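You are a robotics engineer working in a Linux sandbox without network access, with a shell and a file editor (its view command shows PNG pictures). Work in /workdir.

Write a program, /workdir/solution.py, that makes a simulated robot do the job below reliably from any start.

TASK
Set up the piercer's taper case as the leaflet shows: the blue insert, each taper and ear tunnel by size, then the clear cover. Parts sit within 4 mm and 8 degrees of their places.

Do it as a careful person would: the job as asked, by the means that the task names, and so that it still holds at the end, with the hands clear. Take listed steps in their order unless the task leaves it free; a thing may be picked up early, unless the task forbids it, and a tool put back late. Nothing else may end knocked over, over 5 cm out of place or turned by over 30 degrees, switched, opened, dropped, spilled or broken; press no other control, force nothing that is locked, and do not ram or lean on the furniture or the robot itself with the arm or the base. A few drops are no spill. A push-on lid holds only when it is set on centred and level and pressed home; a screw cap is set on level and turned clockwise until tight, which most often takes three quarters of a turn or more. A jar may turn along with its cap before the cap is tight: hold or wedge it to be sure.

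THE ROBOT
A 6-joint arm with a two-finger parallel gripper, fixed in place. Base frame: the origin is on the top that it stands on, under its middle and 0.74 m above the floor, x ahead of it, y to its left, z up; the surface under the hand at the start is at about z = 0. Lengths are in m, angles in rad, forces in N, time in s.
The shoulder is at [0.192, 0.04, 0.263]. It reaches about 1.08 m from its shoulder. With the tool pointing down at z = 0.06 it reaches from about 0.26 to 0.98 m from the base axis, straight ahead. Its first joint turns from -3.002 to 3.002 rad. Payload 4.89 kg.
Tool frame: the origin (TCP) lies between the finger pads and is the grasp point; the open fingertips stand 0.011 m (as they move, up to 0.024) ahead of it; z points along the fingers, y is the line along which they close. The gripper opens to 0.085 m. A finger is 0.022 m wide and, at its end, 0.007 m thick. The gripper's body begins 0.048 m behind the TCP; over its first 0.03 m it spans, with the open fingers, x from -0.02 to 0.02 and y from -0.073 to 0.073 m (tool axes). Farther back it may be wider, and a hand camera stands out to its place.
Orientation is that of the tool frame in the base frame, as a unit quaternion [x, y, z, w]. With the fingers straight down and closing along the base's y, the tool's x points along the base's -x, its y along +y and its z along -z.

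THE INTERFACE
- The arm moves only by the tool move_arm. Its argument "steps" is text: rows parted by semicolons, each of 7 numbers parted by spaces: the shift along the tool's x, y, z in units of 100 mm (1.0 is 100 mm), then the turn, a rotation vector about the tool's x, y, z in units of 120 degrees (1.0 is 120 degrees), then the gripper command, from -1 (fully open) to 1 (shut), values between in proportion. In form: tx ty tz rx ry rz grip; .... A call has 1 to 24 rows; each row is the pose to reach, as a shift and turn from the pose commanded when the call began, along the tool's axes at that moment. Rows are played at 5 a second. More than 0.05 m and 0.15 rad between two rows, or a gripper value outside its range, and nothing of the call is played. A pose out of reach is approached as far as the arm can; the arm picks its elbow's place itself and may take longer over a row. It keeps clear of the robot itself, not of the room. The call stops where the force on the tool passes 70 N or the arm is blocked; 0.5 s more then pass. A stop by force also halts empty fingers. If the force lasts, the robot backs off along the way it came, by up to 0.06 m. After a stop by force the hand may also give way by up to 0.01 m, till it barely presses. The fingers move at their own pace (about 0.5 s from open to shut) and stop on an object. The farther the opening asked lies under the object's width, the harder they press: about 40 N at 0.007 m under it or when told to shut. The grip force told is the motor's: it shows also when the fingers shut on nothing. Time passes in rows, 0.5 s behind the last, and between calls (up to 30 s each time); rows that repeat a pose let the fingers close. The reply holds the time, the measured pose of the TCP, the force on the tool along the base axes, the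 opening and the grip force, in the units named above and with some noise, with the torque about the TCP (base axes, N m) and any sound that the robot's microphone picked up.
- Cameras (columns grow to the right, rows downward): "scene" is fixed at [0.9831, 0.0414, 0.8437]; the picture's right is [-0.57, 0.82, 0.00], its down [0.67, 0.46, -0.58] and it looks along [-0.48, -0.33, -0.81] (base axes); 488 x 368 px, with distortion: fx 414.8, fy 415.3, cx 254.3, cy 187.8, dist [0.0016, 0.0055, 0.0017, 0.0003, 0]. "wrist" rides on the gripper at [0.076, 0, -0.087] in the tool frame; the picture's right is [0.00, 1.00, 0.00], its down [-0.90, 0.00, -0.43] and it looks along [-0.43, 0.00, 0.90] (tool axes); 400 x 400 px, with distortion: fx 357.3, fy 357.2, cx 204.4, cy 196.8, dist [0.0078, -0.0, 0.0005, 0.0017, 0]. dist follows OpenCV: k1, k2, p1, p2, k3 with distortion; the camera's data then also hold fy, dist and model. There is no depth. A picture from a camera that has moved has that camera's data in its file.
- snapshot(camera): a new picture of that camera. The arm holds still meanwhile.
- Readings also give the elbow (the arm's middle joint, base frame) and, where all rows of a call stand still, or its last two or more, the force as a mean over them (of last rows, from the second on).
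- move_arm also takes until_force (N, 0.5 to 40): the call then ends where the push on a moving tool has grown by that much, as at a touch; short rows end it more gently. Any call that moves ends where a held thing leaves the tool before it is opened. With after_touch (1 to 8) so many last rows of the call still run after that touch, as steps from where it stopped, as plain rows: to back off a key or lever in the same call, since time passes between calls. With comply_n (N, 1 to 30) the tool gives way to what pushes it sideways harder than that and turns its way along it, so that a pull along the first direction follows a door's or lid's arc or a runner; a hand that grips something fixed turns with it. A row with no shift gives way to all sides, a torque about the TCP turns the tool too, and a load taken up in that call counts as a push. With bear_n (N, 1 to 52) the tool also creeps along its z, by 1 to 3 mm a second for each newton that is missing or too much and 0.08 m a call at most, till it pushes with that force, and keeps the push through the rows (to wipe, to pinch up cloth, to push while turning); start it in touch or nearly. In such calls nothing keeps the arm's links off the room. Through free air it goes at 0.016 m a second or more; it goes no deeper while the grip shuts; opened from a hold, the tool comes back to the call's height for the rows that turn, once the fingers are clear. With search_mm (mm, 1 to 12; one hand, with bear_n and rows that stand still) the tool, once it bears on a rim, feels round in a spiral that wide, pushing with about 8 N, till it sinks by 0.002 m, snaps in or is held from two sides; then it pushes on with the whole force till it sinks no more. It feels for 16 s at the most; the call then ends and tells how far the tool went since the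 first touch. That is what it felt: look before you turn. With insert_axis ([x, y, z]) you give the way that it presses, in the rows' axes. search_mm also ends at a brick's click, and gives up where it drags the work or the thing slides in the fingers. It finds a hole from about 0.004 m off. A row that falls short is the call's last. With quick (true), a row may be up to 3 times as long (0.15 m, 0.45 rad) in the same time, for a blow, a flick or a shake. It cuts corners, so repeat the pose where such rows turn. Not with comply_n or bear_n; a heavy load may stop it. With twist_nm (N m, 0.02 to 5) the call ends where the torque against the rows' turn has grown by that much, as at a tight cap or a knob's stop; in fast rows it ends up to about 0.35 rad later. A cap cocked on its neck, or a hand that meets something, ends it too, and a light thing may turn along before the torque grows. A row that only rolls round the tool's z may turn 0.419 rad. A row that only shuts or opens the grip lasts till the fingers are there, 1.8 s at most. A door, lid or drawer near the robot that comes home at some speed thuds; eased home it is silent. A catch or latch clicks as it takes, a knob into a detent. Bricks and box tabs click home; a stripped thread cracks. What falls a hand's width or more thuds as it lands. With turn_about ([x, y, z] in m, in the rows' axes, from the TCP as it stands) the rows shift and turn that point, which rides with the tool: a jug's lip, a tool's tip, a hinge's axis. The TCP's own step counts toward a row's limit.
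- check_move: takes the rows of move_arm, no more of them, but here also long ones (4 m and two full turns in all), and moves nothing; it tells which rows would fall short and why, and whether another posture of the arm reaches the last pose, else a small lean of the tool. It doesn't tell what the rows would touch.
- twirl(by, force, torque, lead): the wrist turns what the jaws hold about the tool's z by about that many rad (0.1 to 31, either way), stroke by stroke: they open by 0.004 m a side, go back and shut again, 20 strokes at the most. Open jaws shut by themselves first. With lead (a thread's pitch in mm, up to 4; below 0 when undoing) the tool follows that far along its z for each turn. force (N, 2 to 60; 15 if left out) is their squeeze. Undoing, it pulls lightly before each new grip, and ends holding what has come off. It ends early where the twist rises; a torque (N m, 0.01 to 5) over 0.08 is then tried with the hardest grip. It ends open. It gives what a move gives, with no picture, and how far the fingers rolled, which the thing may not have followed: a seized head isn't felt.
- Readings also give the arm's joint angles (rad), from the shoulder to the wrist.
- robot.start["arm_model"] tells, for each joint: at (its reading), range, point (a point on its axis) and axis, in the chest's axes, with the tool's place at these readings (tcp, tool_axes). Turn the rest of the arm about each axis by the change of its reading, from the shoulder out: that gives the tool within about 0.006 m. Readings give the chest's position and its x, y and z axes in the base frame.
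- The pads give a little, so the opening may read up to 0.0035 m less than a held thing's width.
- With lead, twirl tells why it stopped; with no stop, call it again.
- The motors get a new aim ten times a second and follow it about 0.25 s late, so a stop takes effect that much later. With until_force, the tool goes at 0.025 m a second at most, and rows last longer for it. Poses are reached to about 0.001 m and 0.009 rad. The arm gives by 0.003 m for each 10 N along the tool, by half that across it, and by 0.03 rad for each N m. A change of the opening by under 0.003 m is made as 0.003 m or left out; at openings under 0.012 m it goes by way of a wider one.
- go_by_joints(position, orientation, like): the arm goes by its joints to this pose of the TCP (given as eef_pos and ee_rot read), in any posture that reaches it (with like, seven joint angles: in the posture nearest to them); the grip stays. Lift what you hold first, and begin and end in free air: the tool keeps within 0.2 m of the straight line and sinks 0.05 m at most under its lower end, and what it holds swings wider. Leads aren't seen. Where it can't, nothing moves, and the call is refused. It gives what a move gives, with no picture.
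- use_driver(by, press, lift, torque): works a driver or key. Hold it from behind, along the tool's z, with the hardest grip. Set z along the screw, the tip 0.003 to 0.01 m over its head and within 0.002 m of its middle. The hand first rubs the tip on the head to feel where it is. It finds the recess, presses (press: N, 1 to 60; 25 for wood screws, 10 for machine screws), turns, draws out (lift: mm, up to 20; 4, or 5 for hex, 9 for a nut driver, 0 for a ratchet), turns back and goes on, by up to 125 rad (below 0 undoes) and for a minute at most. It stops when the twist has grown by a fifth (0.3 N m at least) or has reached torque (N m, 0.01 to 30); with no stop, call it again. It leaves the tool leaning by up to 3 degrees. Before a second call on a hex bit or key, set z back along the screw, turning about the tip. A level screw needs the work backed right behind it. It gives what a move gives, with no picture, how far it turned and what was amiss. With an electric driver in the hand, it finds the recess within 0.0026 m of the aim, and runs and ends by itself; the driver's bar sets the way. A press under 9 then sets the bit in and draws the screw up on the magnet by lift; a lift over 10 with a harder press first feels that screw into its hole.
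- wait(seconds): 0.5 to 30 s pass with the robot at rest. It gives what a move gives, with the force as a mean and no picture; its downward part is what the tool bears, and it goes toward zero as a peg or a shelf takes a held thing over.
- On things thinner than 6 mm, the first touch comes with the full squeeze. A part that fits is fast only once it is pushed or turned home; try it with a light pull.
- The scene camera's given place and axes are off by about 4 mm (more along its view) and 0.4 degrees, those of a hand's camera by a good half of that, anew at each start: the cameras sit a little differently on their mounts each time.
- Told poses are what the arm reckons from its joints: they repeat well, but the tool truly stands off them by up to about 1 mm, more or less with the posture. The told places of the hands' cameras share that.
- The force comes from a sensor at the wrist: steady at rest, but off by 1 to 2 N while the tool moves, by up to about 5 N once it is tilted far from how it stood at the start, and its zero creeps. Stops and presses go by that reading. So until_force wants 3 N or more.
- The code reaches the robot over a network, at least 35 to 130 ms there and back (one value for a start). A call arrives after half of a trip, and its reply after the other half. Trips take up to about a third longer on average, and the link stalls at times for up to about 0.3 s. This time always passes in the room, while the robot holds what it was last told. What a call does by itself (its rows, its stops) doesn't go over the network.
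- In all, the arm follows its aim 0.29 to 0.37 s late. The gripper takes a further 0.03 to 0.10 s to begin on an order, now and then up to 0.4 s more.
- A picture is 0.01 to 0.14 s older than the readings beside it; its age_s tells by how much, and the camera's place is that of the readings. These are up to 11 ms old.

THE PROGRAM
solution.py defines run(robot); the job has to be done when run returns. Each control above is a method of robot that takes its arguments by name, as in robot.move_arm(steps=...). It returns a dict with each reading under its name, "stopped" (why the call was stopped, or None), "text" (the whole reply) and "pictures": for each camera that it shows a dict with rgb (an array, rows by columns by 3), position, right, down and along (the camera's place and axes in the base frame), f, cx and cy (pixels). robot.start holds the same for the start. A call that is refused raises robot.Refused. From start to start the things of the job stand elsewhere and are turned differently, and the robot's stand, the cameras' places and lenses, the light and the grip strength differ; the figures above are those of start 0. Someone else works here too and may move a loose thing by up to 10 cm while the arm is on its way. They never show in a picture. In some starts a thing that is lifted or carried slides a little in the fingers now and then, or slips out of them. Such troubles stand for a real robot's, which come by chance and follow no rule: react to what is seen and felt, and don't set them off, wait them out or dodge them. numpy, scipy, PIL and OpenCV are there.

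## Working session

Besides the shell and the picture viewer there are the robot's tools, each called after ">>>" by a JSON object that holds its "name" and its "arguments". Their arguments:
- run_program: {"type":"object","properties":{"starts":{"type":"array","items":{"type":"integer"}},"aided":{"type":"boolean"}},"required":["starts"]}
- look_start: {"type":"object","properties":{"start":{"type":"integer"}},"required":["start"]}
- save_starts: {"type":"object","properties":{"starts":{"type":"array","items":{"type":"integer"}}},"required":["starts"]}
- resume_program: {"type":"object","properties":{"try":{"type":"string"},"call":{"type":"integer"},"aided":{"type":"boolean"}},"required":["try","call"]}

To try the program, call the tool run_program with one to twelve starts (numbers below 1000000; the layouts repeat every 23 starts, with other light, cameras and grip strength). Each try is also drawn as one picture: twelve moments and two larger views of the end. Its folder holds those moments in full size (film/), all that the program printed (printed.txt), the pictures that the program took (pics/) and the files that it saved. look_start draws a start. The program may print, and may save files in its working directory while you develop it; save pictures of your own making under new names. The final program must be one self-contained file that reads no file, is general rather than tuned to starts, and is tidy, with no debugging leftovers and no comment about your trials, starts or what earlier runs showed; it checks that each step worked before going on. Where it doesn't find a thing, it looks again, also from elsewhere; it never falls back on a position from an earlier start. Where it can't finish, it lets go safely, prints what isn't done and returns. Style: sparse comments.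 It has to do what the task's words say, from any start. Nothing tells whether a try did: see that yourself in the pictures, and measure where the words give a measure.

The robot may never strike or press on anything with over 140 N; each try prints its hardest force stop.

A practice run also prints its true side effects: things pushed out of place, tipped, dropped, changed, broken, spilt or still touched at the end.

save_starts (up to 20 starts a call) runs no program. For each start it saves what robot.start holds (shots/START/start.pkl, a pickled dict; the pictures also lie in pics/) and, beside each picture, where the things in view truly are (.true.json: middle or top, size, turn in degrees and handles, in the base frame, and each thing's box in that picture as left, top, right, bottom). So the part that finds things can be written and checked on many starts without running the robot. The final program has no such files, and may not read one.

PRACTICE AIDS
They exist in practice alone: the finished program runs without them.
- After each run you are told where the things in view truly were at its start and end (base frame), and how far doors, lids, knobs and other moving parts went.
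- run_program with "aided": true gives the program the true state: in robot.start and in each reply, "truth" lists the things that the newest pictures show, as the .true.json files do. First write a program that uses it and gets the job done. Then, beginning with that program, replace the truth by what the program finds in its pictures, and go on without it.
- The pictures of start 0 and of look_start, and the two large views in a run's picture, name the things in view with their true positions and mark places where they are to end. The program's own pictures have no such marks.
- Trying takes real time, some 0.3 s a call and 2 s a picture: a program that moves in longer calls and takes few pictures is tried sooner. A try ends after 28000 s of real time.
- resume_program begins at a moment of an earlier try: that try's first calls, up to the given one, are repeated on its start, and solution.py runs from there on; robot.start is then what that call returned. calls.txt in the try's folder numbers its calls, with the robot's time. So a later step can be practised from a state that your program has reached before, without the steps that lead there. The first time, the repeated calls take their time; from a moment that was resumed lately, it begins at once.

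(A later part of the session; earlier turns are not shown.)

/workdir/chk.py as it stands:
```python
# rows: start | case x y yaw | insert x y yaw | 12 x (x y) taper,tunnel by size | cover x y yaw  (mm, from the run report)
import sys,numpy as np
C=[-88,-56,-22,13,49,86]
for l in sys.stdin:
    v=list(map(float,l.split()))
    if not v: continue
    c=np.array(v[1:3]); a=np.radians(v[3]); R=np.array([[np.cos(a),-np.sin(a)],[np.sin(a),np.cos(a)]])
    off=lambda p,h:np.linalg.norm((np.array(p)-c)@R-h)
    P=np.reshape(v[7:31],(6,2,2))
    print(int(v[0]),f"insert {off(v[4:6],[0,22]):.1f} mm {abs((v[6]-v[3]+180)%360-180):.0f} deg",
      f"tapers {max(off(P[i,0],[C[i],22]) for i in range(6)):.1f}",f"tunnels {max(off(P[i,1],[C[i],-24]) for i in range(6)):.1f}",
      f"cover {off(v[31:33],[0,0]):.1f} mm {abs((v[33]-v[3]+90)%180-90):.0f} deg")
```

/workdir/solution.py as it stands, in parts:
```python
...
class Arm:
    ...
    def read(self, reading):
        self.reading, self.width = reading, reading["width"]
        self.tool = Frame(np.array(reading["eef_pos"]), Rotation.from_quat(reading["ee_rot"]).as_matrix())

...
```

View /workdir/runs/052_start1016/film.png

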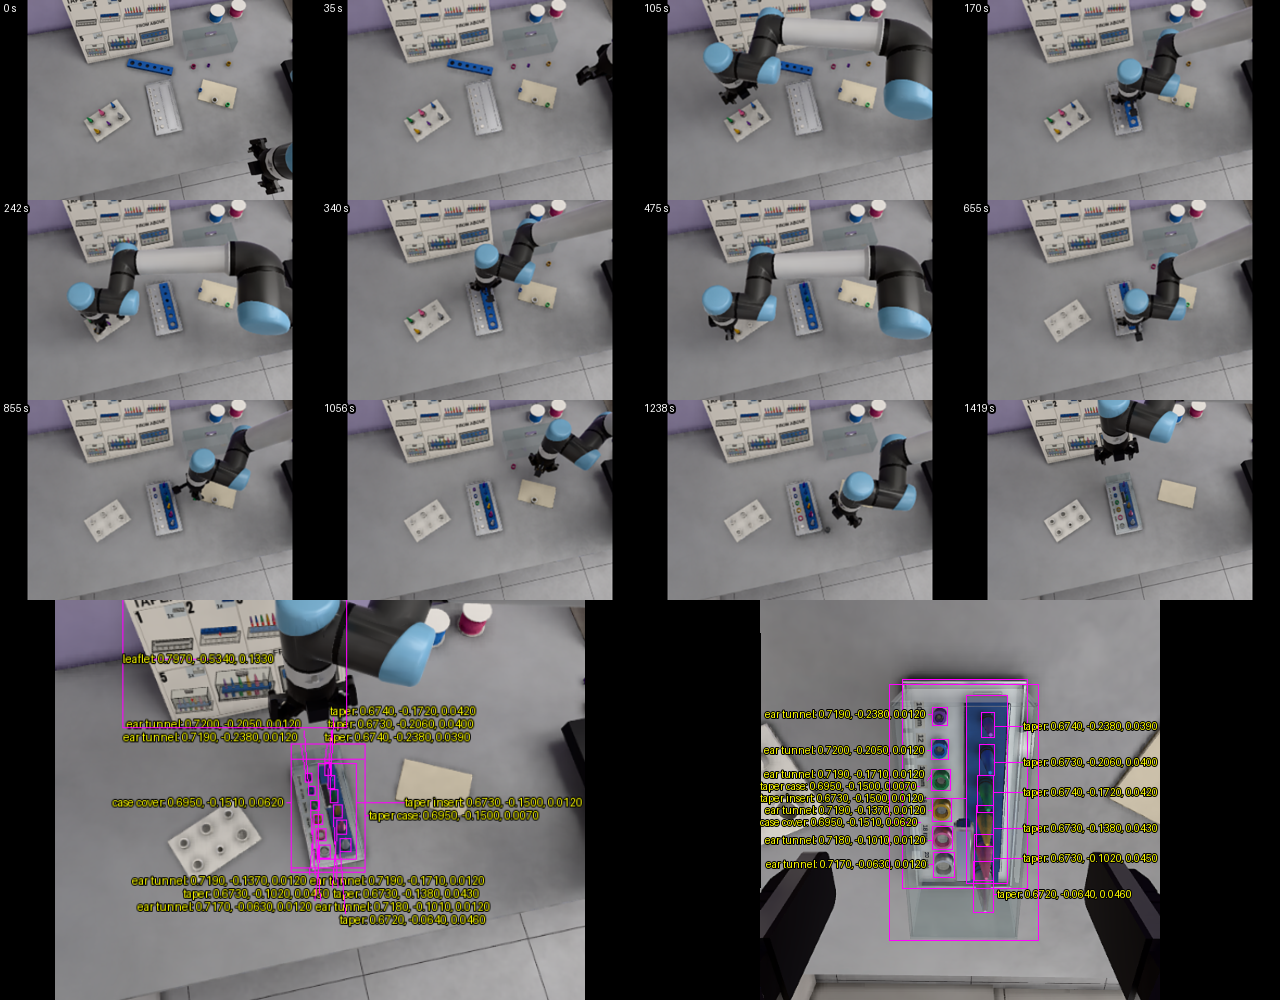

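>>> {"name": "run_program", "arguments": {"starts": [1024,1025,1026,1027,1028,1029,1030,1031,1032,1033,1034], "aided": false}}

```text
start 1024: the program ran to its end; ended at 1369 s after 753 calls; force stops 0; side effects: none; picture: runs/053_start1024/film.png
truly, at the start (base frame, m): taper case middle [0.521, -0.085, 0.007], turned -106.0 degrees; taper insert middle [0.501, -0.294, 0.008], turned -171.0 degrees; taper middle [0.76, -0.251, 0.041], turned -170.0 degrees; ear tunnel middle [0.27, -0.262, 0.014], turned -19.0 degrees; taper middle [0.715, -0.318, 0.042], turned -170.0 degrees; ear tunnel middle [0.398, -0.041, 0.008], turned -96.0 degrees; taper middle [0.825, -0.298, 0.044], turned -170.0 degrees; ear tunnel middle [0.125, -0.276, 0.008], turned -7.0 degrees; taper middle [0.815, -0.241, 0.045], turned -170.0 degrees; ear tunnel middle [0.236, -0.284, 0.014], turned -164.0 degrees; taper middle [0.77, -0.308, 0.047], turned -170.0 degrees; ear tunnel middle [0.339, -0.253, 0.014], turned -164.0 degrees; taper middle [0.678, -0.058, 0.042], turned -126.0 degrees; ear tunnel middle [0.273, -0.069, 0.008], turned 176.0 degrees; case cover middle [0.294, -0.452, 0.058], turned -88.0 degrees
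truly, at the end (base frame, m): taper case middle [0.521, -0.083, 0.007], turned -106.0 degrees; taper insert middle [0.542, -0.089, 0.012], turned -106.0 degrees; taper middle [0.567, -0.004, 0.039], turned 39.0 degrees; ear tunnel middle [0.522, 0.008, 0.012], turned 162.0 degrees; taper middle [0.558, -0.036, 0.04], turned -96.0 degrees; ear tunnel middle [0.513, -0.023, 0.012], turned -88.0 degrees; taper middle [0.549, -0.068, 0.042], turned -70.0 degrees; ear tunnel middle [0.504, -0.055, 0.012], turned -4.0 degrees; taper middle [0.539, -0.102, 0.043], turned -97.0 degrees; ear tunnel middle [0.494, -0.088, 0.012], turned -159.0 degrees; taper middle [0.528, -0.136, 0.045], turned -81.0 degrees; ear tunnel middle [0.484, -0.123, 0.012], turned 110.0 degrees; taper middle [0.518, -0.172, 0.046], turned -37.0 degrees; ear tunnel middle [0.474, -0.159, 0.012], turned 15.0 degrees; case cover middle [0.521, -0.082, 0.062], turned -106.0 degrees; drip board middle [0.28, -0.243, 0.003], turned -164.0 degrees
Trying again, as the load slipped.
The case is set up.

start 1025: the program ran to its end; ended at 1290 s after 698 calls; force stops 0; side effects: none; picture: runs/053_start1025/film.png
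truly, at the start (base frame, m): taper case middle [0.616, -0.19, 0.007], turned 179.0 degrees; taper insert middle [0.651, -0.339, 0.008], turned -26.0 degrees; taper middle [0.877, -0.246, 0.041], turned 167.0 degrees; ear tunnel middle [0.334, -0.199, 0.014], turned -52.0 degrees; taper middle [0.809, -0.29, 0.042], turned 167.0 degrees; ear tunnel middle [0.422, -0.174, 0.014], turned 76.0 degrees; taper middle [0.919, -0.315, 0.044], turned 167.0 degrees; ear tunnel middle [0.274, -0.279, 0.008], turned 167.0 degrees; taper middle [0.932, -0.259, 0.045], turned 167.0 degrees; ear tunnel middle [0.301, -0.184, 0.014], turned 64.0 degrees; taper middle [0.864, -0.303, 0.047], turned 167.0 degrees; ear tunnel middle [0.458, -0.204, 0.012], turned 152.0 degrees; taper middle [0.751, -0.031, 0.042], turned -7.0 degrees; ear tunnel middle [0.35, -0.127, 0.014], turned 12.0 degrees; case cover middle [0.341, -0.39, 0.058], turned -166.0 degrees
truly, at the end (base frame, m): taper case middle [0.616, -0.191, 0.007], turned 179.0 degrees; taper insert middle [0.616, -0.213, 0.012], turned 178.0 degrees; taper middle [0.704, -0.215, 0.039], turned 46.0 degrees; ear tunnel middle [0.705, -0.169, 0.012], turned 37.0 degrees; taper middle [0.672, -0.215, 0.04], turned -134.0 degrees; ear tunnel middle [0.673, -0.168, 0.012], turned 50.0 degrees; taper middle [0.638, -0.214, 0.042], turned -134.0 degrees; ear tunnel middle [0.639, -0.167, 0.012], turned 157.0 degrees; taper middle [0.603, -0.212, 0.043], turned -104.0 degrees; ear tunnel middle [0.604, -0.167, 0.012], turned 63.0 degrees; taper middle [0.567, -0.212, 0.045], turned 76.0 degrees; ear tunnel middle [0.568, -0.166, 0.012], turned -103.0 degrees; taper middle [0.53, -0.211, 0.046], turned 80.0 degrees; ear tunnel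 middle [0.531, -0.165, 0.012], turned 100.0 degrees; case cover middle [0.617, -0.191, 0.062], turned 179.0 degrees; drying rack middle [0.871, -0.274, 0.009], turned 167.0 degrees
The case is set up.

start 1026: the program ran to its end; ended at 1272 s after 688 calls; force stops 0; side effects: none; picture: runs/053_start1026/film.png
truly, at the start (base frame, m): taper case middle [0.579, -0.074, 0.007], turned -65.0 degrees; taper insert middle [0.551, -0.333, 0.008], turned -30.0 degrees; taper middle [0.842, -0.175, 0.041], turned 177.0 degrees; taper middle [0.783, -0.229, 0.042], turned 177.0 degrees; ear tunnel middle [0.435, -0.036, 0.008], turned -107.0 degrees; taper middle [0.894, -0.236, 0.044], turned 177.0 degrees; ear tunnel middle [0.265, -0.061, 0.008], turned -115.0 degrees; taper middle [0.898, -0.178, 0.045], turned 177.0 degrees; taper middle [0.838, -0.232, 0.047], turned 177.0 degrees; ear tunnel middle [0.403, -0.229, 0.014], turned 144.0 degrees; taper middle [0.74, -0.073, 0.042], turned -96.0 degrees; ear tunnel middle [0.357, -0.02, 0.008], turned 37.0 degrees; case cover middle [0.267, -0.399, 0.058], turned 179.0 degrees; drying rack middle [0.84, -0.204, 0.009], turned 177.0 degrees
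truly, at the end (base frame, m): taper case middle [0.579, -0.073, 0.007], turned -65.0 degrees; taper insert middle [0.6, -0.064, 0.012], turned -65.0 degrees; taper middle [0.562, 0.015, 0.039], turned -113.0 degrees; ear tunnel middle [0.52, -0.005, 0.012], turned -174.0 degrees; taper middle [0.576, -0.014, 0.04], turned -97.0 degrees; ear tunnel middle [0.534, -0.034, 0.012], turned -101.0 degrees; taper middle [0.591, -0.045, 0.042], turned -98.0 degrees; ear tunnel middle [0.549, -0.064, 0.012], turned 136.0 degrees; taper middle [0.605, -0.077, 0.043], turned -98.0 degrees; ear tunnel middle [0.563, -0.095, 0.012], turned -153.0 degrees; taper middle [0.62, -0.108, 0.045], turned -98.0 degrees; ear tunnel middle [0.579, -0.127, 0.012], turned 132.0 degrees; taper middle [0.636, -0.143, 0.046], turned 170.0 degrees; ear tunnel middle [0.595, -0.161, 0.012], turned 26.0 degrees; case cover middle [0.58, -0.074, 0.062], turned 116.0 degrees; drying rack middle [0.84, -0.204, 0.009], turned 177.0 degrees
Trying again, as the insert is no longer where it was.
The case is set up.

start 1027: the program ran to its end; ended at 1428 s after 748 calls; force stops 0; side effects: none; picture: runs/053_start1027/film.png
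truly, at the start (base frame, m): taper case middle [0.616, -0.164, 0.007], turned 92.0 degrees; taper insert middle [0.646, -0.329, 0.008], turned 0.0 degrees; taper middle [0.932, -0.19, 0.041], turned 177.0 degrees; ear tunnel middle [0.509, -0.282, 0.008], turned 39.0 degrees; taper middle [0.873, -0.244, 0.042], turned 177.0 degrees; ear tunnel middle [0.497, -0.163, 0.01], turned -23.0 degrees; taper middle [0.984, -0.251, 0.044], turned 177.0 degrees; ear tunnel middle [0.31, -0.299, 0.008], turned 54.0 degrees; taper middle [0.988, -0.193, 0.045], turned 177.0 degrees; ear tunnel middle [0.385, -0.255, 0.014], turned -94.0 degrees; taper middle [0.928, -0.248, 0.047], turned 177.0 degrees; ear tunnel middle [0.473, -0.211, 0.014], turned -58.0 degrees; taper middle [0.843, -0.126, 0.042], turned 117.0 degrees; ear tunnel middle [0.41, -0.146, 0.012], turned 113.0 degrees; case cover middle [0.443, -0.464, 0.058], turned 93.0 degrees; drip board middle [0.411, -0.206, 0.003], turned -174.0 degrees
truly, at the end (base frame, m): taper case middle [0.615, -0.161, 0.007], turned 93.0 degrees; taper insert middle [0.594, -0.163, 0.012], turned 93.0 degrees; taper middle [0.598, -0.25, 0.039], turned 59.0 degrees; ear tunnel middle [0.643, -0.248, 0.012], turned -152.0 degrees; taper middle [0.597, -0.218, 0.04], turned 89.0 degrees; ear tunnel middle [0.642, -0.217, 0.012], turned 133.0 degrees; taper middle [0.594, -0.184, 0.042], turned 75.0 degrees; ear tunnel middle [0.64, -0.183, 0.012], turned 31.0 degrees; taper middle [0.593, -0.149, 0.043], turned 120.0 degrees; ear tunnel middle [0.638, -0.148, 0.012], turned -67.0 degrees; taper middle [0.591, -0.114, 0.045], turned -91.0 degrees; ear tunnel middle [0.637, -0.111, 0.012], turned -56.0 degrees; taper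 middle [0.589, -0.076, 0.046], turned -151.0 degrees; ear tunnel middle [0.635, -0.074, 0.012], turned -55.0 degrees; case cover middle [0.614, -0.16, 0.062], turned 93.0 degrees; drip board middle [0.411, -0.206, 0.003], turned -174.0 degrees
The case is set up.

start 1028: the program ran to its end; ended at 1460 s after 749 calls; force stops 0; side effects: none; picture: runs/053_start1028/film.png
truly, at the start (base frame, m): taper case middle [0.564, -0.111, 0.007], turned -89.0 degrees; taper insert middle [0.585, -0.341, 0.008], turned 168.0 degrees; taper middle [0.858, -0.296, 0.041], turned 157.0 degrees; ear tunnel middle [0.35, -0.189, 0.014], turned 76.0 degrees; taper middle [0.784, -0.327, 0.042], turned 157.0 degrees; ear tunnel middle [0.383, -0.079, 0.007], turned 0.0 degrees; taper middle [0.887, -0.371, 0.044], turned 157.0 degrees; ear tunnel middle [0.306, -0.272, 0.008], turned -12.0 degrees; taper middle [0.909, -0.318, 0.045], turned 157.0 degrees; ear tunnel middle [0.288, -0.161, 0.014], turned 46.0 degrees; taper middle [0.835, -0.349, 0.047], turned 157.0 degrees; ear tunnel middle [0.415, -0.177, 0.014], turned 176.0 degrees; taper middle [0.733, -0.122, 0.042], turned 28.0 degrees; ear tunnel middle [0.351, -0.088, 0.013], turned -149.0 degrees; case cover middle [0.309, -0.367, 0.058], turned 1.0 degrees
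truly, at the end (base frame, m): taper case middle [0.565, -0.113, 0.007], turned -88.0 degrees; taper insert middle [0.586, -0.112, 0.012], turned -89.0 degrees; taper middle [0.584, -0.024, 0.039], turned -126.0 degrees; ear tunnel middle [0.538, -0.025, 0.012], turned 46.0 degrees; taper middle [0.585, -0.057, 0.04], turned 68.0 degrees; ear tunnel middle [0.539, -0.058, 0.012], turned 155.0 degrees; taper middle [0.586, -0.091, 0.042], turned -127.0 degrees; ear tunnel middle [0.54, -0.091, 0.012], turned 95.0 degrees; taper middle [0.587, -0.124, 0.043], turned -124.0 degrees; ear tunnel middle [0.54, -0.127, 0.012], turned -38.0 degrees; taper middle [0.587, -0.161, 0.045], turned -112.0 degrees; ear tunnel middle [0.542, -0.163, 0.012], turned 156.0 degrees; taper middle [0.589, -0.198, 0.046], turned 122.0 degrees; ear tunnel middle [0.543, -0.199, 0.012], turned -12.0 degrees; case cover middle [0.565, -0.114, 0.062], turned -88.0 degrees; drip board middle [0.363, -0.146, 0.003], turned 176.0 degrees
The case is set up.

start 1029: the program ran to its end; ended at 1330 s after 711 calls; force stops 0; side effects: none; picture: runs/053_start1029/film.png
truly, at the start (base frame, m): taper case middle [0.645, -0.21, 0.007], turned 171.0 degrees; taper insert middle [0.641, -0.356, 0.008], turned -177.0 degrees; taper middle [0.923, -0.178, 0.041], turned 148.0 degrees; ear tunnel middle [0.41, -0.228, 0.014], turned -180.0 degrees; taper middle [0.845, -0.197, 0.042], turned 148.0 degrees; ear tunnel middle [0.47, -0.092, 0.008], turned -87.0 degrees; taper middle [0.939, -0.257, 0.044], turned 148.0 degrees; ear tunnel middle [0.353, -0.058, 0.008], turned -98.0 degrees; taper middle [0.97, -0.208, 0.045], turned 148.0 degrees; ear tunnel middle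 [0.3, -0.175, 0.008], turned 57.0 degrees; taper middle [0.892, -0.227, 0.047], turned 148.0 degrees; ear tunnel middle [0.463, -0.263, 0.011], turned -122.0 degrees; taper middle [0.857, -0.131, 0.048], turned 23.0 degrees; ear tunnel middle [0.393, -0.035, 0.008], turned 21.0 degrees; case cover middle [0.399, -0.403, 0.058], turned 178.0 degrees; twine reel middle [0.29, -0.56, 0.03], turned 130.0 degrees
truly, at the end (base frame, m): taper case middle [0.642, -0.21, 0.007], turned 171.0 degrees; taper insert middle [0.639, -0.232, 0.012], turned 171.0 degrees; taper middle [0.726, -0.246, 0.039], turned 34.0 degrees; ear tunnel middle [0.733, -0.199, 0.012], turned -173.0 degrees; taper middle [0.694, -0.241, 0.04], turned 34.0 degrees; ear tunnel middle [0.701, -0.194, 0.012], turned -56.0 degrees; taper middle [0.661, -0.236, 0.042], turned -146.0 degrees; ear tunnel middle [0.667, -0.19, 0.012], turned -46.0 degrees; taper middle [0.626, -0.23, 0.043], turned 111.0 degrees; ear tunnel middle [0.632, -0.185, 0.012], turned 168.0 degrees; taper middle [0.591, -0.225, 0.045], turned -115.0 degrees; ear tunnel middle [0.597, -0.179, 0.012], turned -8.0 degrees; taper middle [0.553, -0.22, 0.046], turned 118.0 degrees; ear tunnel middle [0.56, -0.174, 0.012], turned 62.0 degrees; case cover middle [0.641, -0.21, 0.062], turned 171.0 degrees; drying rack middle [0.908, -0.203, 0.009], turned 148.0 degrees
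The case is set up.

start 1030: the program ran to its end; ended at 1369 s after 744 calls; force stops 0; side effects: none; picture: runs/053_start1030/film.png
truly, at the start (base frame, m): taper case middle [0.709, -0.142, 0.007], turned 1.0 degrees; taper insert middle [0.687, -0.3, 0.008], turned -176.0 degrees; taper middle [0.944, -0.213, 0.041], turned 179.0 degrees; ear tunnel middle [0.562, -0.201, 0.008], turned 158.0 degrees; taper middle [0.887, -0.27, 0.042], turned 179.0 degrees; ear tunnel middle [0.533, -0.272, 0.008], turned -163.0 degrees; taper middle [0.999, -0.272, 0.044], turned 179.0 degrees; ear tunnel middle [0.34, -0.066, 0.008], turned 20.0 degrees; taper middle [1.0, -0.214, 0.045], turned 179.0 degrees; ear tunnel middle [0.379, -0.197, 0.011], turned 19.0 degrees; taper middle [0.943, -0.271, 0.047], turned 179.0 degrees; ear tunnel middle [0.47, -0.199, 0.011], turned -171.0 degrees; taper middle [0.926, -0.112, 0.042], turned -3.0 degrees; ear tunnel middle [0.403, -0.146, 0.014], turned -121.0 degrees; case cover middle [0.421, -0.386, 0.058], turned -13.0 degrees; drip board middle [0.421, -0.138, 0.003], turned 178.0 degrees
truly, at the end (base frame, m): taper case middle [0.706, -0.141, 0.007], turned 2.0 degrees; taper insert middle [0.706, -0.12, 0.012], turned 2.0 degrees; taper middle [0.618, -0.122, 0.039], turned -44.0 degrees; ear tunnel middle [0.618, -0.168, 0.012], turned 59.0 degrees; taper middle [0.65, -0.121, 0.04], turned 46.0 degrees; ear tunnel middle [0.65, -0.167, 0.012], turned -147.0 degrees; taper middle [0.684, -0.12, 0.042], turned -14.0 degrees; ear tunnel middle [0.684, -0.165, 0.012], turned 175.0 degrees; taper middle [0.719, -0.119, 0.043], turned 45.0 degrees; ear tunnel middle [0.719, -0.165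, 0.012], turned -135.0 degrees; taper middle [0.755, -0.118, 0.045], turned 60.0 degrees; ear tunnel middle [0.755, -0.164, 0.012], turned -16.0 degrees; taper middle [0.792, -0.117, 0.046], turned -92.0 degrees; ear tunnel middle [0.792, -0.163, 0.012], turned -89.0 degrees; case cover middle [0.705, -0.141, 0.062], turned 2.0 degrees; drying rack middle [0.943, -0.242, 0.009], turned 179.0 degrees
Trying again, as the load slipped.
The case is set up.

start 1031: the program ran to its end; ended at 1215 s after 627 calls; force stops 0; side effects: none; picture: runs/053_start1031/film.png
truly, at the start (base frame, m): taper case middle [0.648, -0.152, 0.007], turned -60.0 degrees; taper insert middle [0.621, -0.341, 0.008], turned -177.0 degrees; taper middle [0.883, -0.207, 0.041], turned 171.0 degrees; ear tunnel middle [0.413, -0.256, 0.014], turned 179.0 degrees; taper middle [0.819, -0.255, 0.042], turned 171.0 degrees; ear tunnel middle [0.501, -0.16, 0.008], turned -110.0 degrees; taper middle [0.929, -0.273, 0.044], turned 171.0 degrees; ear tunnel middle [0.385, -0.127, 0.008], turned -158.0 degrees; taper middle [0.938, -0.216, 0.045], turned 171.0 degrees; ear tunnel middle [0.39, -0.261, 0.014], turned 46.0 degrees; taper middle [0.874, -0.264, 0.047], turned 171.0 degrees; ear tunnel middle [0.504, -0.231, 0.008], turned -107.0 degrees; taper middle [0.878, -0.134, 0.042], turned -74.0 degrees; ear tunnel middle [0.473, -0.106, 0.008], turned 64.0 degrees; case cover middle [0.349, -0.354, 0.058], turned 179.0 degrees; drip board middle [0.413, -0.229, 0.003], turned 179.0 degrees
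truly, at the end (base frame, m): taper case middle [0.65, -0.154, 0.007], turned -60.0 degrees; taper insert middle [0.669, -0.143, 0.012], turned -60.0 degrees; taper middle [0.624, -0.067, 0.039], turned -99.0 degrees; ear tunnel middle [0.585, -0.09, 0.012], turned -73.0 degrees; taper middle [0.641, -0.095, 0.04], turned -98.0 degrees; ear tunnel middle [0.601, -0.117, 0.012], turned 26.0 degrees; taper middle [0.657, -0.125, 0.042], turned 80.0 degrees; ear tunnel middle [0.617, -0.147, 0.012], turned -162.0 degrees; taper middle [0.675, -0.154, 0.043], turned 81.0 degrees; ear tunnel middle [0.635, -0.177, 0.012], turned 136.0 degrees; taper middle [0.693, -0.185, 0.045], turned -98.0 degrees; ear tunnel middle [0.653, -0.208, 0.012], turned -108.0 degrees; taper middle [0.713, -0.217, 0.046], turned -163.0 degrees; ear tunnel middle [0.671, -0.24, 0.012], turned 100.0 degrees; case cover middle [0.65, -0.155, 0.062], turned 120.0 degrees; drying rack middle [0.878, -0.235, 0.009], turned 171.0 degrees
The case is set up.

start 1032: the program ran to its end; ended at 1402 s after 736 calls; force stops 0; side effects: none; picture: runs/053_start1032/film.png
truly, at the start (base frame, m): taper case middle [0.497, -0.136, 0.007], turned -83.0 degrees; taper insert middle [0.493, -0.33, 0.008], turned 169.0 degrees; taper middle [0.802, -0.242, 0.041], turned 143.0 degrees; ear tunnel middle [0.198, -0.279, 0.014], turned -167.0 degrees; taper middle [0.722, -0.254, 0.042], turned 143.0 degrees; ear tunnel middle [0.366, -0.132, 0.008], turned -16.0 degrees; taper middle [0.812, -0.322, 0.044], turned 143.0 degrees; ear tunnel middle [0.174, -0.218, 0.011], turned -1.0 degrees; taper middle [0.847, -0.276, 0.045], turned 143.0 degrees; ear tunnel middle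 [0.136, -0.287, 0.008], turned 146.0 degrees; taper middle [0.767, -0.288, 0.047], turned 143.0 degrees; ear tunnel middle [0.304, -0.255, 0.014], turned -94.0 degrees; taper middle [0.6, -0.033, 0.042], turned 64.0 degrees; ear tunnel middle [0.251, -0.193, 0.012], turned -156.0 degrees; case cover middle [0.248, -0.42, 0.058], turned -179.0 degrees; drip board middle [0.262, -0.252, 0.003], turned 178.0 degrees
truly, at the end (base frame, m): taper case middle [0.498, -0.138, 0.007], turned -82.0 degrees; taper insert middle [0.52, -0.135, 0.012], turned -83.0 degrees; taper middle [0.508, -0.048, 0.039], turned 61.0 degrees; ear tunnel middle [0.462, -0.054, 0.012], turned 170.0 degrees; taper middle [0.512, -0.08, 0.04], turned -135.0 degrees; ear tunnel middle [0.466, -0.085, 0.012], turned -55.0 degrees; taper middle [0.516, -0.113, 0.042], turned 44.0 degrees; ear tunnel middle [0.471, -0.119, 0.012], turned 164.0 degrees; taper middle [0.521, -0.148, 0.043], turned -135.0 degrees; ear tunnel middle [0.476, -0.153, 0.012], turned 168.0 degrees; taper middle [0.525, -0.184, 0.045], turned -135.0 degrees; ear tunnel middle [0.481, -0.19, 0.012], turned -101.0 degrees; taper middle [0.531, -0.221, 0.046], turned 147.0 degrees; ear tunnel middle [0.485, -0.226, 0.012], turned 163.0 degrees; case cover middle [0.499, -0.139, 0.062], turned 98.0 degrees; leaflet middle [0.684, -0.494, 0.133], turned -176.0 degrees
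The case is set up.

start 1033: the program ran to its end; ended at 1287 s after 695 calls; force stops 0; side effects: none; picture: runs/053_start1033/film.png
truly, at the start (base frame, m): taper case middle [0.609, -0.231, 0.007], turned -179.0 degrees; taper insert middle [0.595, -0.347, 0.008], turned -5.0 degrees; taper middle [0.874, -0.278, 0.041], turned 144.0 degrees; ear tunnel middle [0.38, -0.254, 0.014], turned 51.0 degrees; taper middle [0.795, -0.292, 0.042], turned 144.0 degrees; ear tunnel middle [0.585, -0.009, 0.008], turned -115.0 degrees; taper middle [0.885, -0.358, 0.044], turned 144.0 degrees; ear tunnel middle [0.32, -0.138, 0.008], turned -2.0 degrees; taper middle [0.919, -0.312, 0.045], turned 144.0 degrees; ear tunnel middle [0.213, -0.254, 0.008], turned 110.0 degrees; taper middle [0.84, -0.325, 0.047], turned 144.0 degrees; ear tunnel middle [0.417, -0.271, 0.014], turned -1.0 degrees; taper middle [0.662, -0.024, 0.042], turned -75.0 degrees; ear tunnel middle [0.451, -0.055, 0.008], turned -163.0 degrees; case cover middle [0.32, -0.363, 0.058], turned -178.0 degrees; twine reel middle [0.24, -0.56, 0.03], turned 130.0 degrees
truly, at the end (base frame, m): taper case middle [0.61, -0.232, 0.007], turned -179.0 degrees; taper insert middle [0.612, -0.254, 0.012], turned -179.0 degrees; taper middle [0.699, -0.253, 0.039], turned 40.0 degrees; ear tunnel middle [0.697, -0.206, 0.012], turned -143.0 degrees; taper middle [0.667, -0.253, 0.04], turned 39.0 degrees; ear tunnel middle [0.665, -0.206, 0.012], turned -143.0 degrees; taper middle [0.633, -0.254, 0.042], turned -124.0 degrees; ear tunnel middle [0.632, -0.208, 0.012], turned -45.0 degrees; taper middle [0.599, -0.254, 0.043], turned -125.0 degrees; ear tunnel middle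 [0.597, -0.208, 0.012], turned -91.0 degrees; taper middle [0.562, -0.256, 0.045], turned -124.0 degrees; ear tunnel middle [0.561, -0.209, 0.012], turned 1.0 degrees; taper middle [0.526, -0.256, 0.046], turned -164.0 degrees; ear tunnel middle [0.524, -0.21, 0.012], turned -126.0 degrees; case cover middle [0.612, -0.233, 0.062], turned -179.0 degrees; drying rack middle [0.857, -0.302, 0.009], turned 144.0 degrees
Trying again, as the 16 mm ear tunnel is no longer where it was.
The case is set up.

start 1034: the program ran to its end; ended at 1506 s after 771 calls; force stops 0; side effects: none; picture: runs/053_start1034/film.png
truly, at the start (base frame, m): taper case middle [0.684, -0.134, 0.007], turned 45.0 degrees; taper insert middle [0.692, -0.335, 0.008], turned 13.0 degrees; taper middle [0.923, -0.269, 0.041], turned -167.0 degrees; ear tunnel middle [0.46, -0.228, 0.014], turned -180.0 degrees; taper middle [0.882, -0.338, 0.042], turned -167.0 degrees; ear tunnel middle [0.499, -0.119, 0.008], turned -110.0 degrees; taper middle [0.991, -0.313, 0.044], turned -167.0 degrees; ear tunnel middle [0.412, -0.062, 0.008], turned 17.0 degrees; taper middle [0.978, -0.256, 0.045], turned -167.0 degrees; ear tunnel middle [0.386, -0.229, 0.014], turned -164.0 degrees; taper middle [0.936, -0.325, 0.047], turned -167.0 degrees; ear tunnel middle [0.514, -0.228, 0.014], turned -180.0 degrees; taper middle [0.864, -0.091, 0.042], turned 83.0 degrees; ear tunnel middle [0.513, -0.057, 0.008], turned 8.0 degrees; case cover middle [0.424, -0.334, 0.058], turned 178.0 degrees; twine reel middle [0.34, -0.56, 0.03], turned 130.0 degrees
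truly, at the end (base frame, m): taper case middle [0.683, -0.134, 0.007], turned 45.0 degrees; taper insert middle [0.668, -0.118, 0.012], turned 45.0 degrees; taper middle [0.606, -0.18, 0.039], turned 178.0 degrees; ear tunnel middle [0.638, -0.213, 0.012], turned 29.0 degrees; taper middle [0.629, -0.157, 0.04], turned -106.0 degrees; ear tunnel middle [0.66, -0.19, 0.012], turned -147.0 degrees; taper middle [0.653, -0.133, 0.042], turned 38.0 degrees; ear tunnel middle [0.685, -0.166, 0.012], turned -37.0 degrees; taper middle [0.678, -0.109, 0.043], turned 38.0 degrees; ear tunnel middle [0.709, -0.142, 0.012], turned 51.0 degrees; taper middle [0.703, -0.083, 0.045], turned 29.0 degrees; ear tunnel middle [0.735, -0.116, 0.012], turned 50.0 degrees; taper middle [0.729, -0.056, 0.046], turned -7.0 degrees; ear tunnel middle [0.761, -0.089, 0.012], turned 16.0 degrees; case cover middle [0.683, -0.135, 0.062], turned -135.0 degrees; drying rack middle [0.93, -0.297, 0.009], turned -167.0 degrees
Trying again, as the load slipped.
The case is set up.
```

```bash
cd /workdir && python3 chk.py <<'E'
1024 521 -83 -106 542 -89 -106 567 -4 522 8 558 -36 513 -23 549 -68 504 -55 539 -102 494 -88 528 -136 484 -123 518 -172 474 -159 521 -82 -106
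1025 616 -191 179 616 -213 178 704 -215 705 -169 672 -215 673 -168 638 -214 639 -167 603 -212 604 -167 567 -212 568 -166 530 -211 531 -165 617 -191 179
1026 579 -73 -65 600 -64 -65 562 15 520 -5 576 -14 534 -34 591 -45 549 -64 605 -77 563 -95 620 -108 579 -127 636 -143 595 -161 580 -74 116
1027 615 -161 93 594 -163 93 598 -250 643 -248 597 -218 642 -217 594 -184 640 -183 593 -149 638 -148 591 -114 637 -111 589 -76 635 -74 614 -160 93
1028 565 -113 -88 586 -112 -89 584 -24 538 -25 585 -57 539 -58 586 -91 540 -91 587 -124 540 -127 587 -161 542 -163 589 -198 543 -199 565 -114 -88
1029 642 -210 171 639 -232 171 726 -246 733 -199 694 -241 701 -194 661 -236 667 -190 626 -230 632 -185 591 -225 597 -179 553 -220 560 -174 641 -210 171
1030 706 -141 2 706 -120 2 618 -122 618 -168 650 -121 650 -167 684 -120 684 -165 719 -119 719 -165 755 -118 755 -164 792 -117 792 -163 705 -141 2
1031 650 -154 -60 669 -143 -60 624 -67 585 -90 641 -95 601 -117 657 -125 617 -147 675 -154 635 -177 693 -185 653 -208 713 -217 671 -240 650 -155 120
1032 498 -138 -82 520 -135 -83 508 -48 462 -54 512 -80 466 -85 516 -113 471 -119 521 -148 476 -153 525 -184 481 -190 531 -221 485 -226 499 -139 98
1033 610 -232 -179 612 -254 -179 699 -253 697 -206 667 -253 665 -206 633 -254 632 -208 599 -254 597 -208 562 -256 561 -209 526 -256 524 -210 612 -233 -179
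1034 683 -134 45 668 -118 45 606 -180 638 -213 629 -157 660 -190 653 -133 685 -166 678 -109 709 -142 703 -83 735 -116 729 -56 761 -89 683 -135 -135
E
cmp solution.py runs/052_start1012/solution.py && cmp solution.py runs/053_start1034/solution.py && echo "same file"; tail -12 solution.py
cat runs/05[23]_*/printed.txt | sed -E 's/[0-9]+ mm //' | sort | uniq -c; echo "tries with a slip:"; grep -l slipped runs/05[23]_*/printed.txt | wc -l
```

```text
1024 insert 0.2 mm 0 deg tapers 0.9 tunnels 0.9 cover 1.0 mm 0 deg
1025 insert 0.4 mm 1 deg tapers 1.1 tunnels 0.8 cover 1.0 mm 0 deg
1026 insert 1.1 mm 0 deg tapers 1.8 tunnels 1.7 cover 1.4 mm 1 deg
1027 insert 1.3 mm 0 deg tapers 1.0 tunnels 1.3 cover 1.4 mm 0 deg
1028 insert 1.0 mm 1 deg tapers 1.7 tunnels 1.5 cover 1.0 mm 0 deg
1029 insert 0.5 mm 0 deg tapers 1.8 tunnels 1.4 cover 1.0 mm 0 deg
1030 insert 1.3 mm 0 deg tapers 1.3 tunnels 1.3 cover 1.0 mm 0 deg
1031 insert 0.1 mm 0 deg tapers 1.5 tunnels 1.3 cover 1.0 mm 0 deg
1032 insert 0.2 mm 1 deg tapers 1.7 tunnels 1.3 cover 1.4 mm 0 deg
1033 insert 1.6 mm 0 deg tapers 1.7 tunnels 1.2 cover 2.2 mm 0 deg
1034 insert 0.7 mm 0 deg tapers 1.8 tunnels 1.2 cover 1.0 mm 0 deg
same file
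        self.arm.move(self.arm.pose.raised(0.2))


def run(robot):
    job = Job(robot)
    for stage in (job.work, job.withdraw):
        try:
            stage()
        except Exception as trouble:
            print(f"Stopped: {trouble}.")
    wanting = [part.name for part in job.parts if not part.placed]
    print("Not in place: " + ", ".join(wanting) if wanting else "The case is set up.")
     23 The case is set up.
      1 Trying again, as something is in the way.
      4 Trying again, as the ear tunnel is no longer where it was.
      1 Trying again, as the insert is no longer where it was.
      7 Trying again, as the load slipped.
tries with a slip:
6
```

View /workdir/runs/053_start1034/film.png

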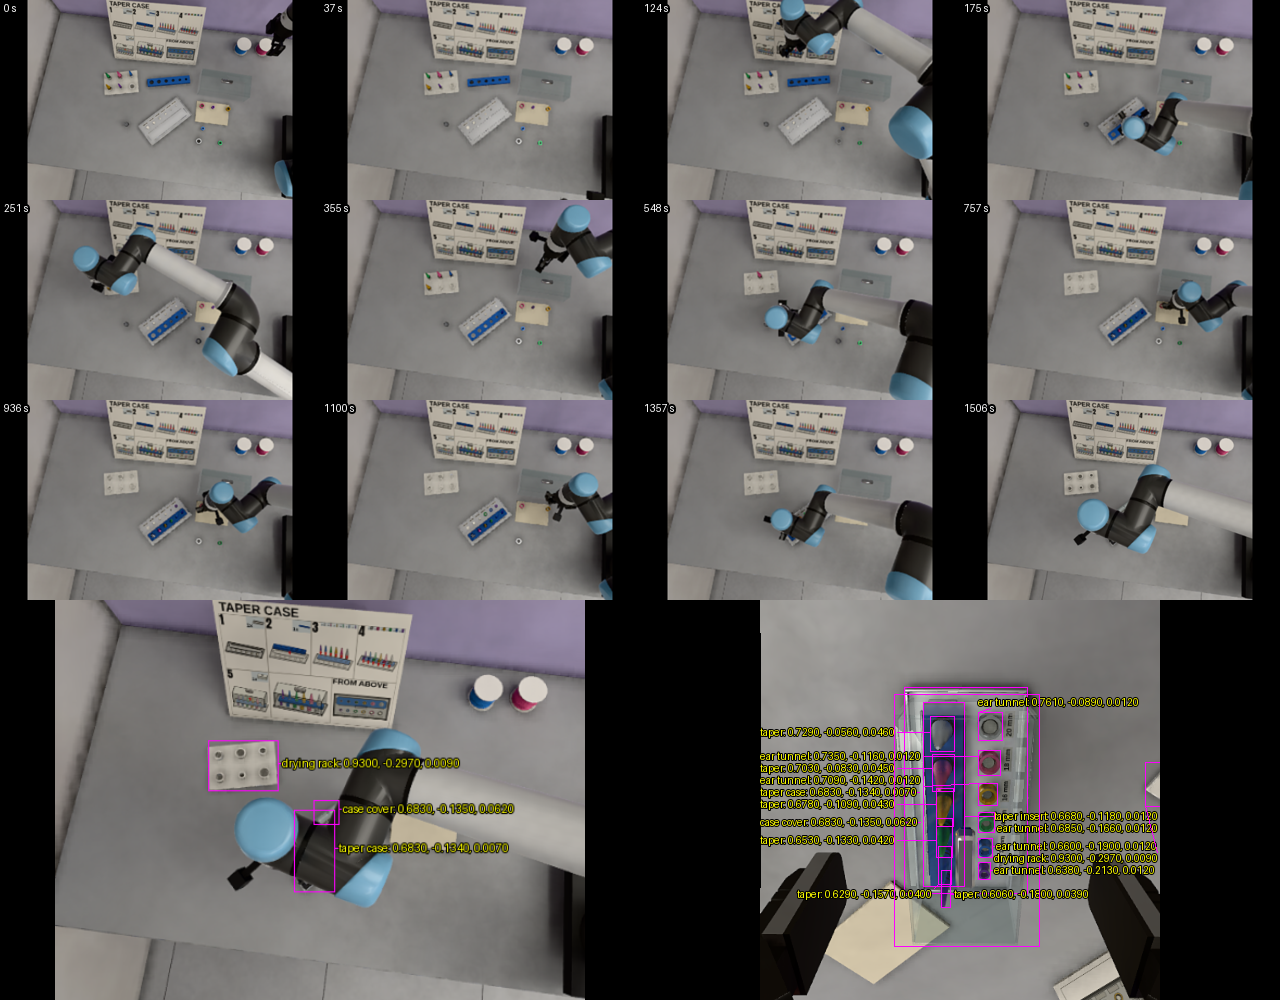

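```bash
cd /workdir && wc -l solution.py && python3 -c "import ast; ast.parse(open('solution.py').read()); print('parses')" && grep -nE "truth|open\(|pickle|imwrite|imread|np\.(load|save)" solution.py | head; grep -nE "^(import|from) " solution.py
```

```text
1671 solution.py
parses
2:import copy
3:from collections import namedtuple
4:from itertools import islice
6:import cv2
7:import numpy as np
8:from scipy.ndimage import maximum_filter1d
9:from scipy.spatial import KDTree
10:from scipy.spatial.transform import Rotation
```

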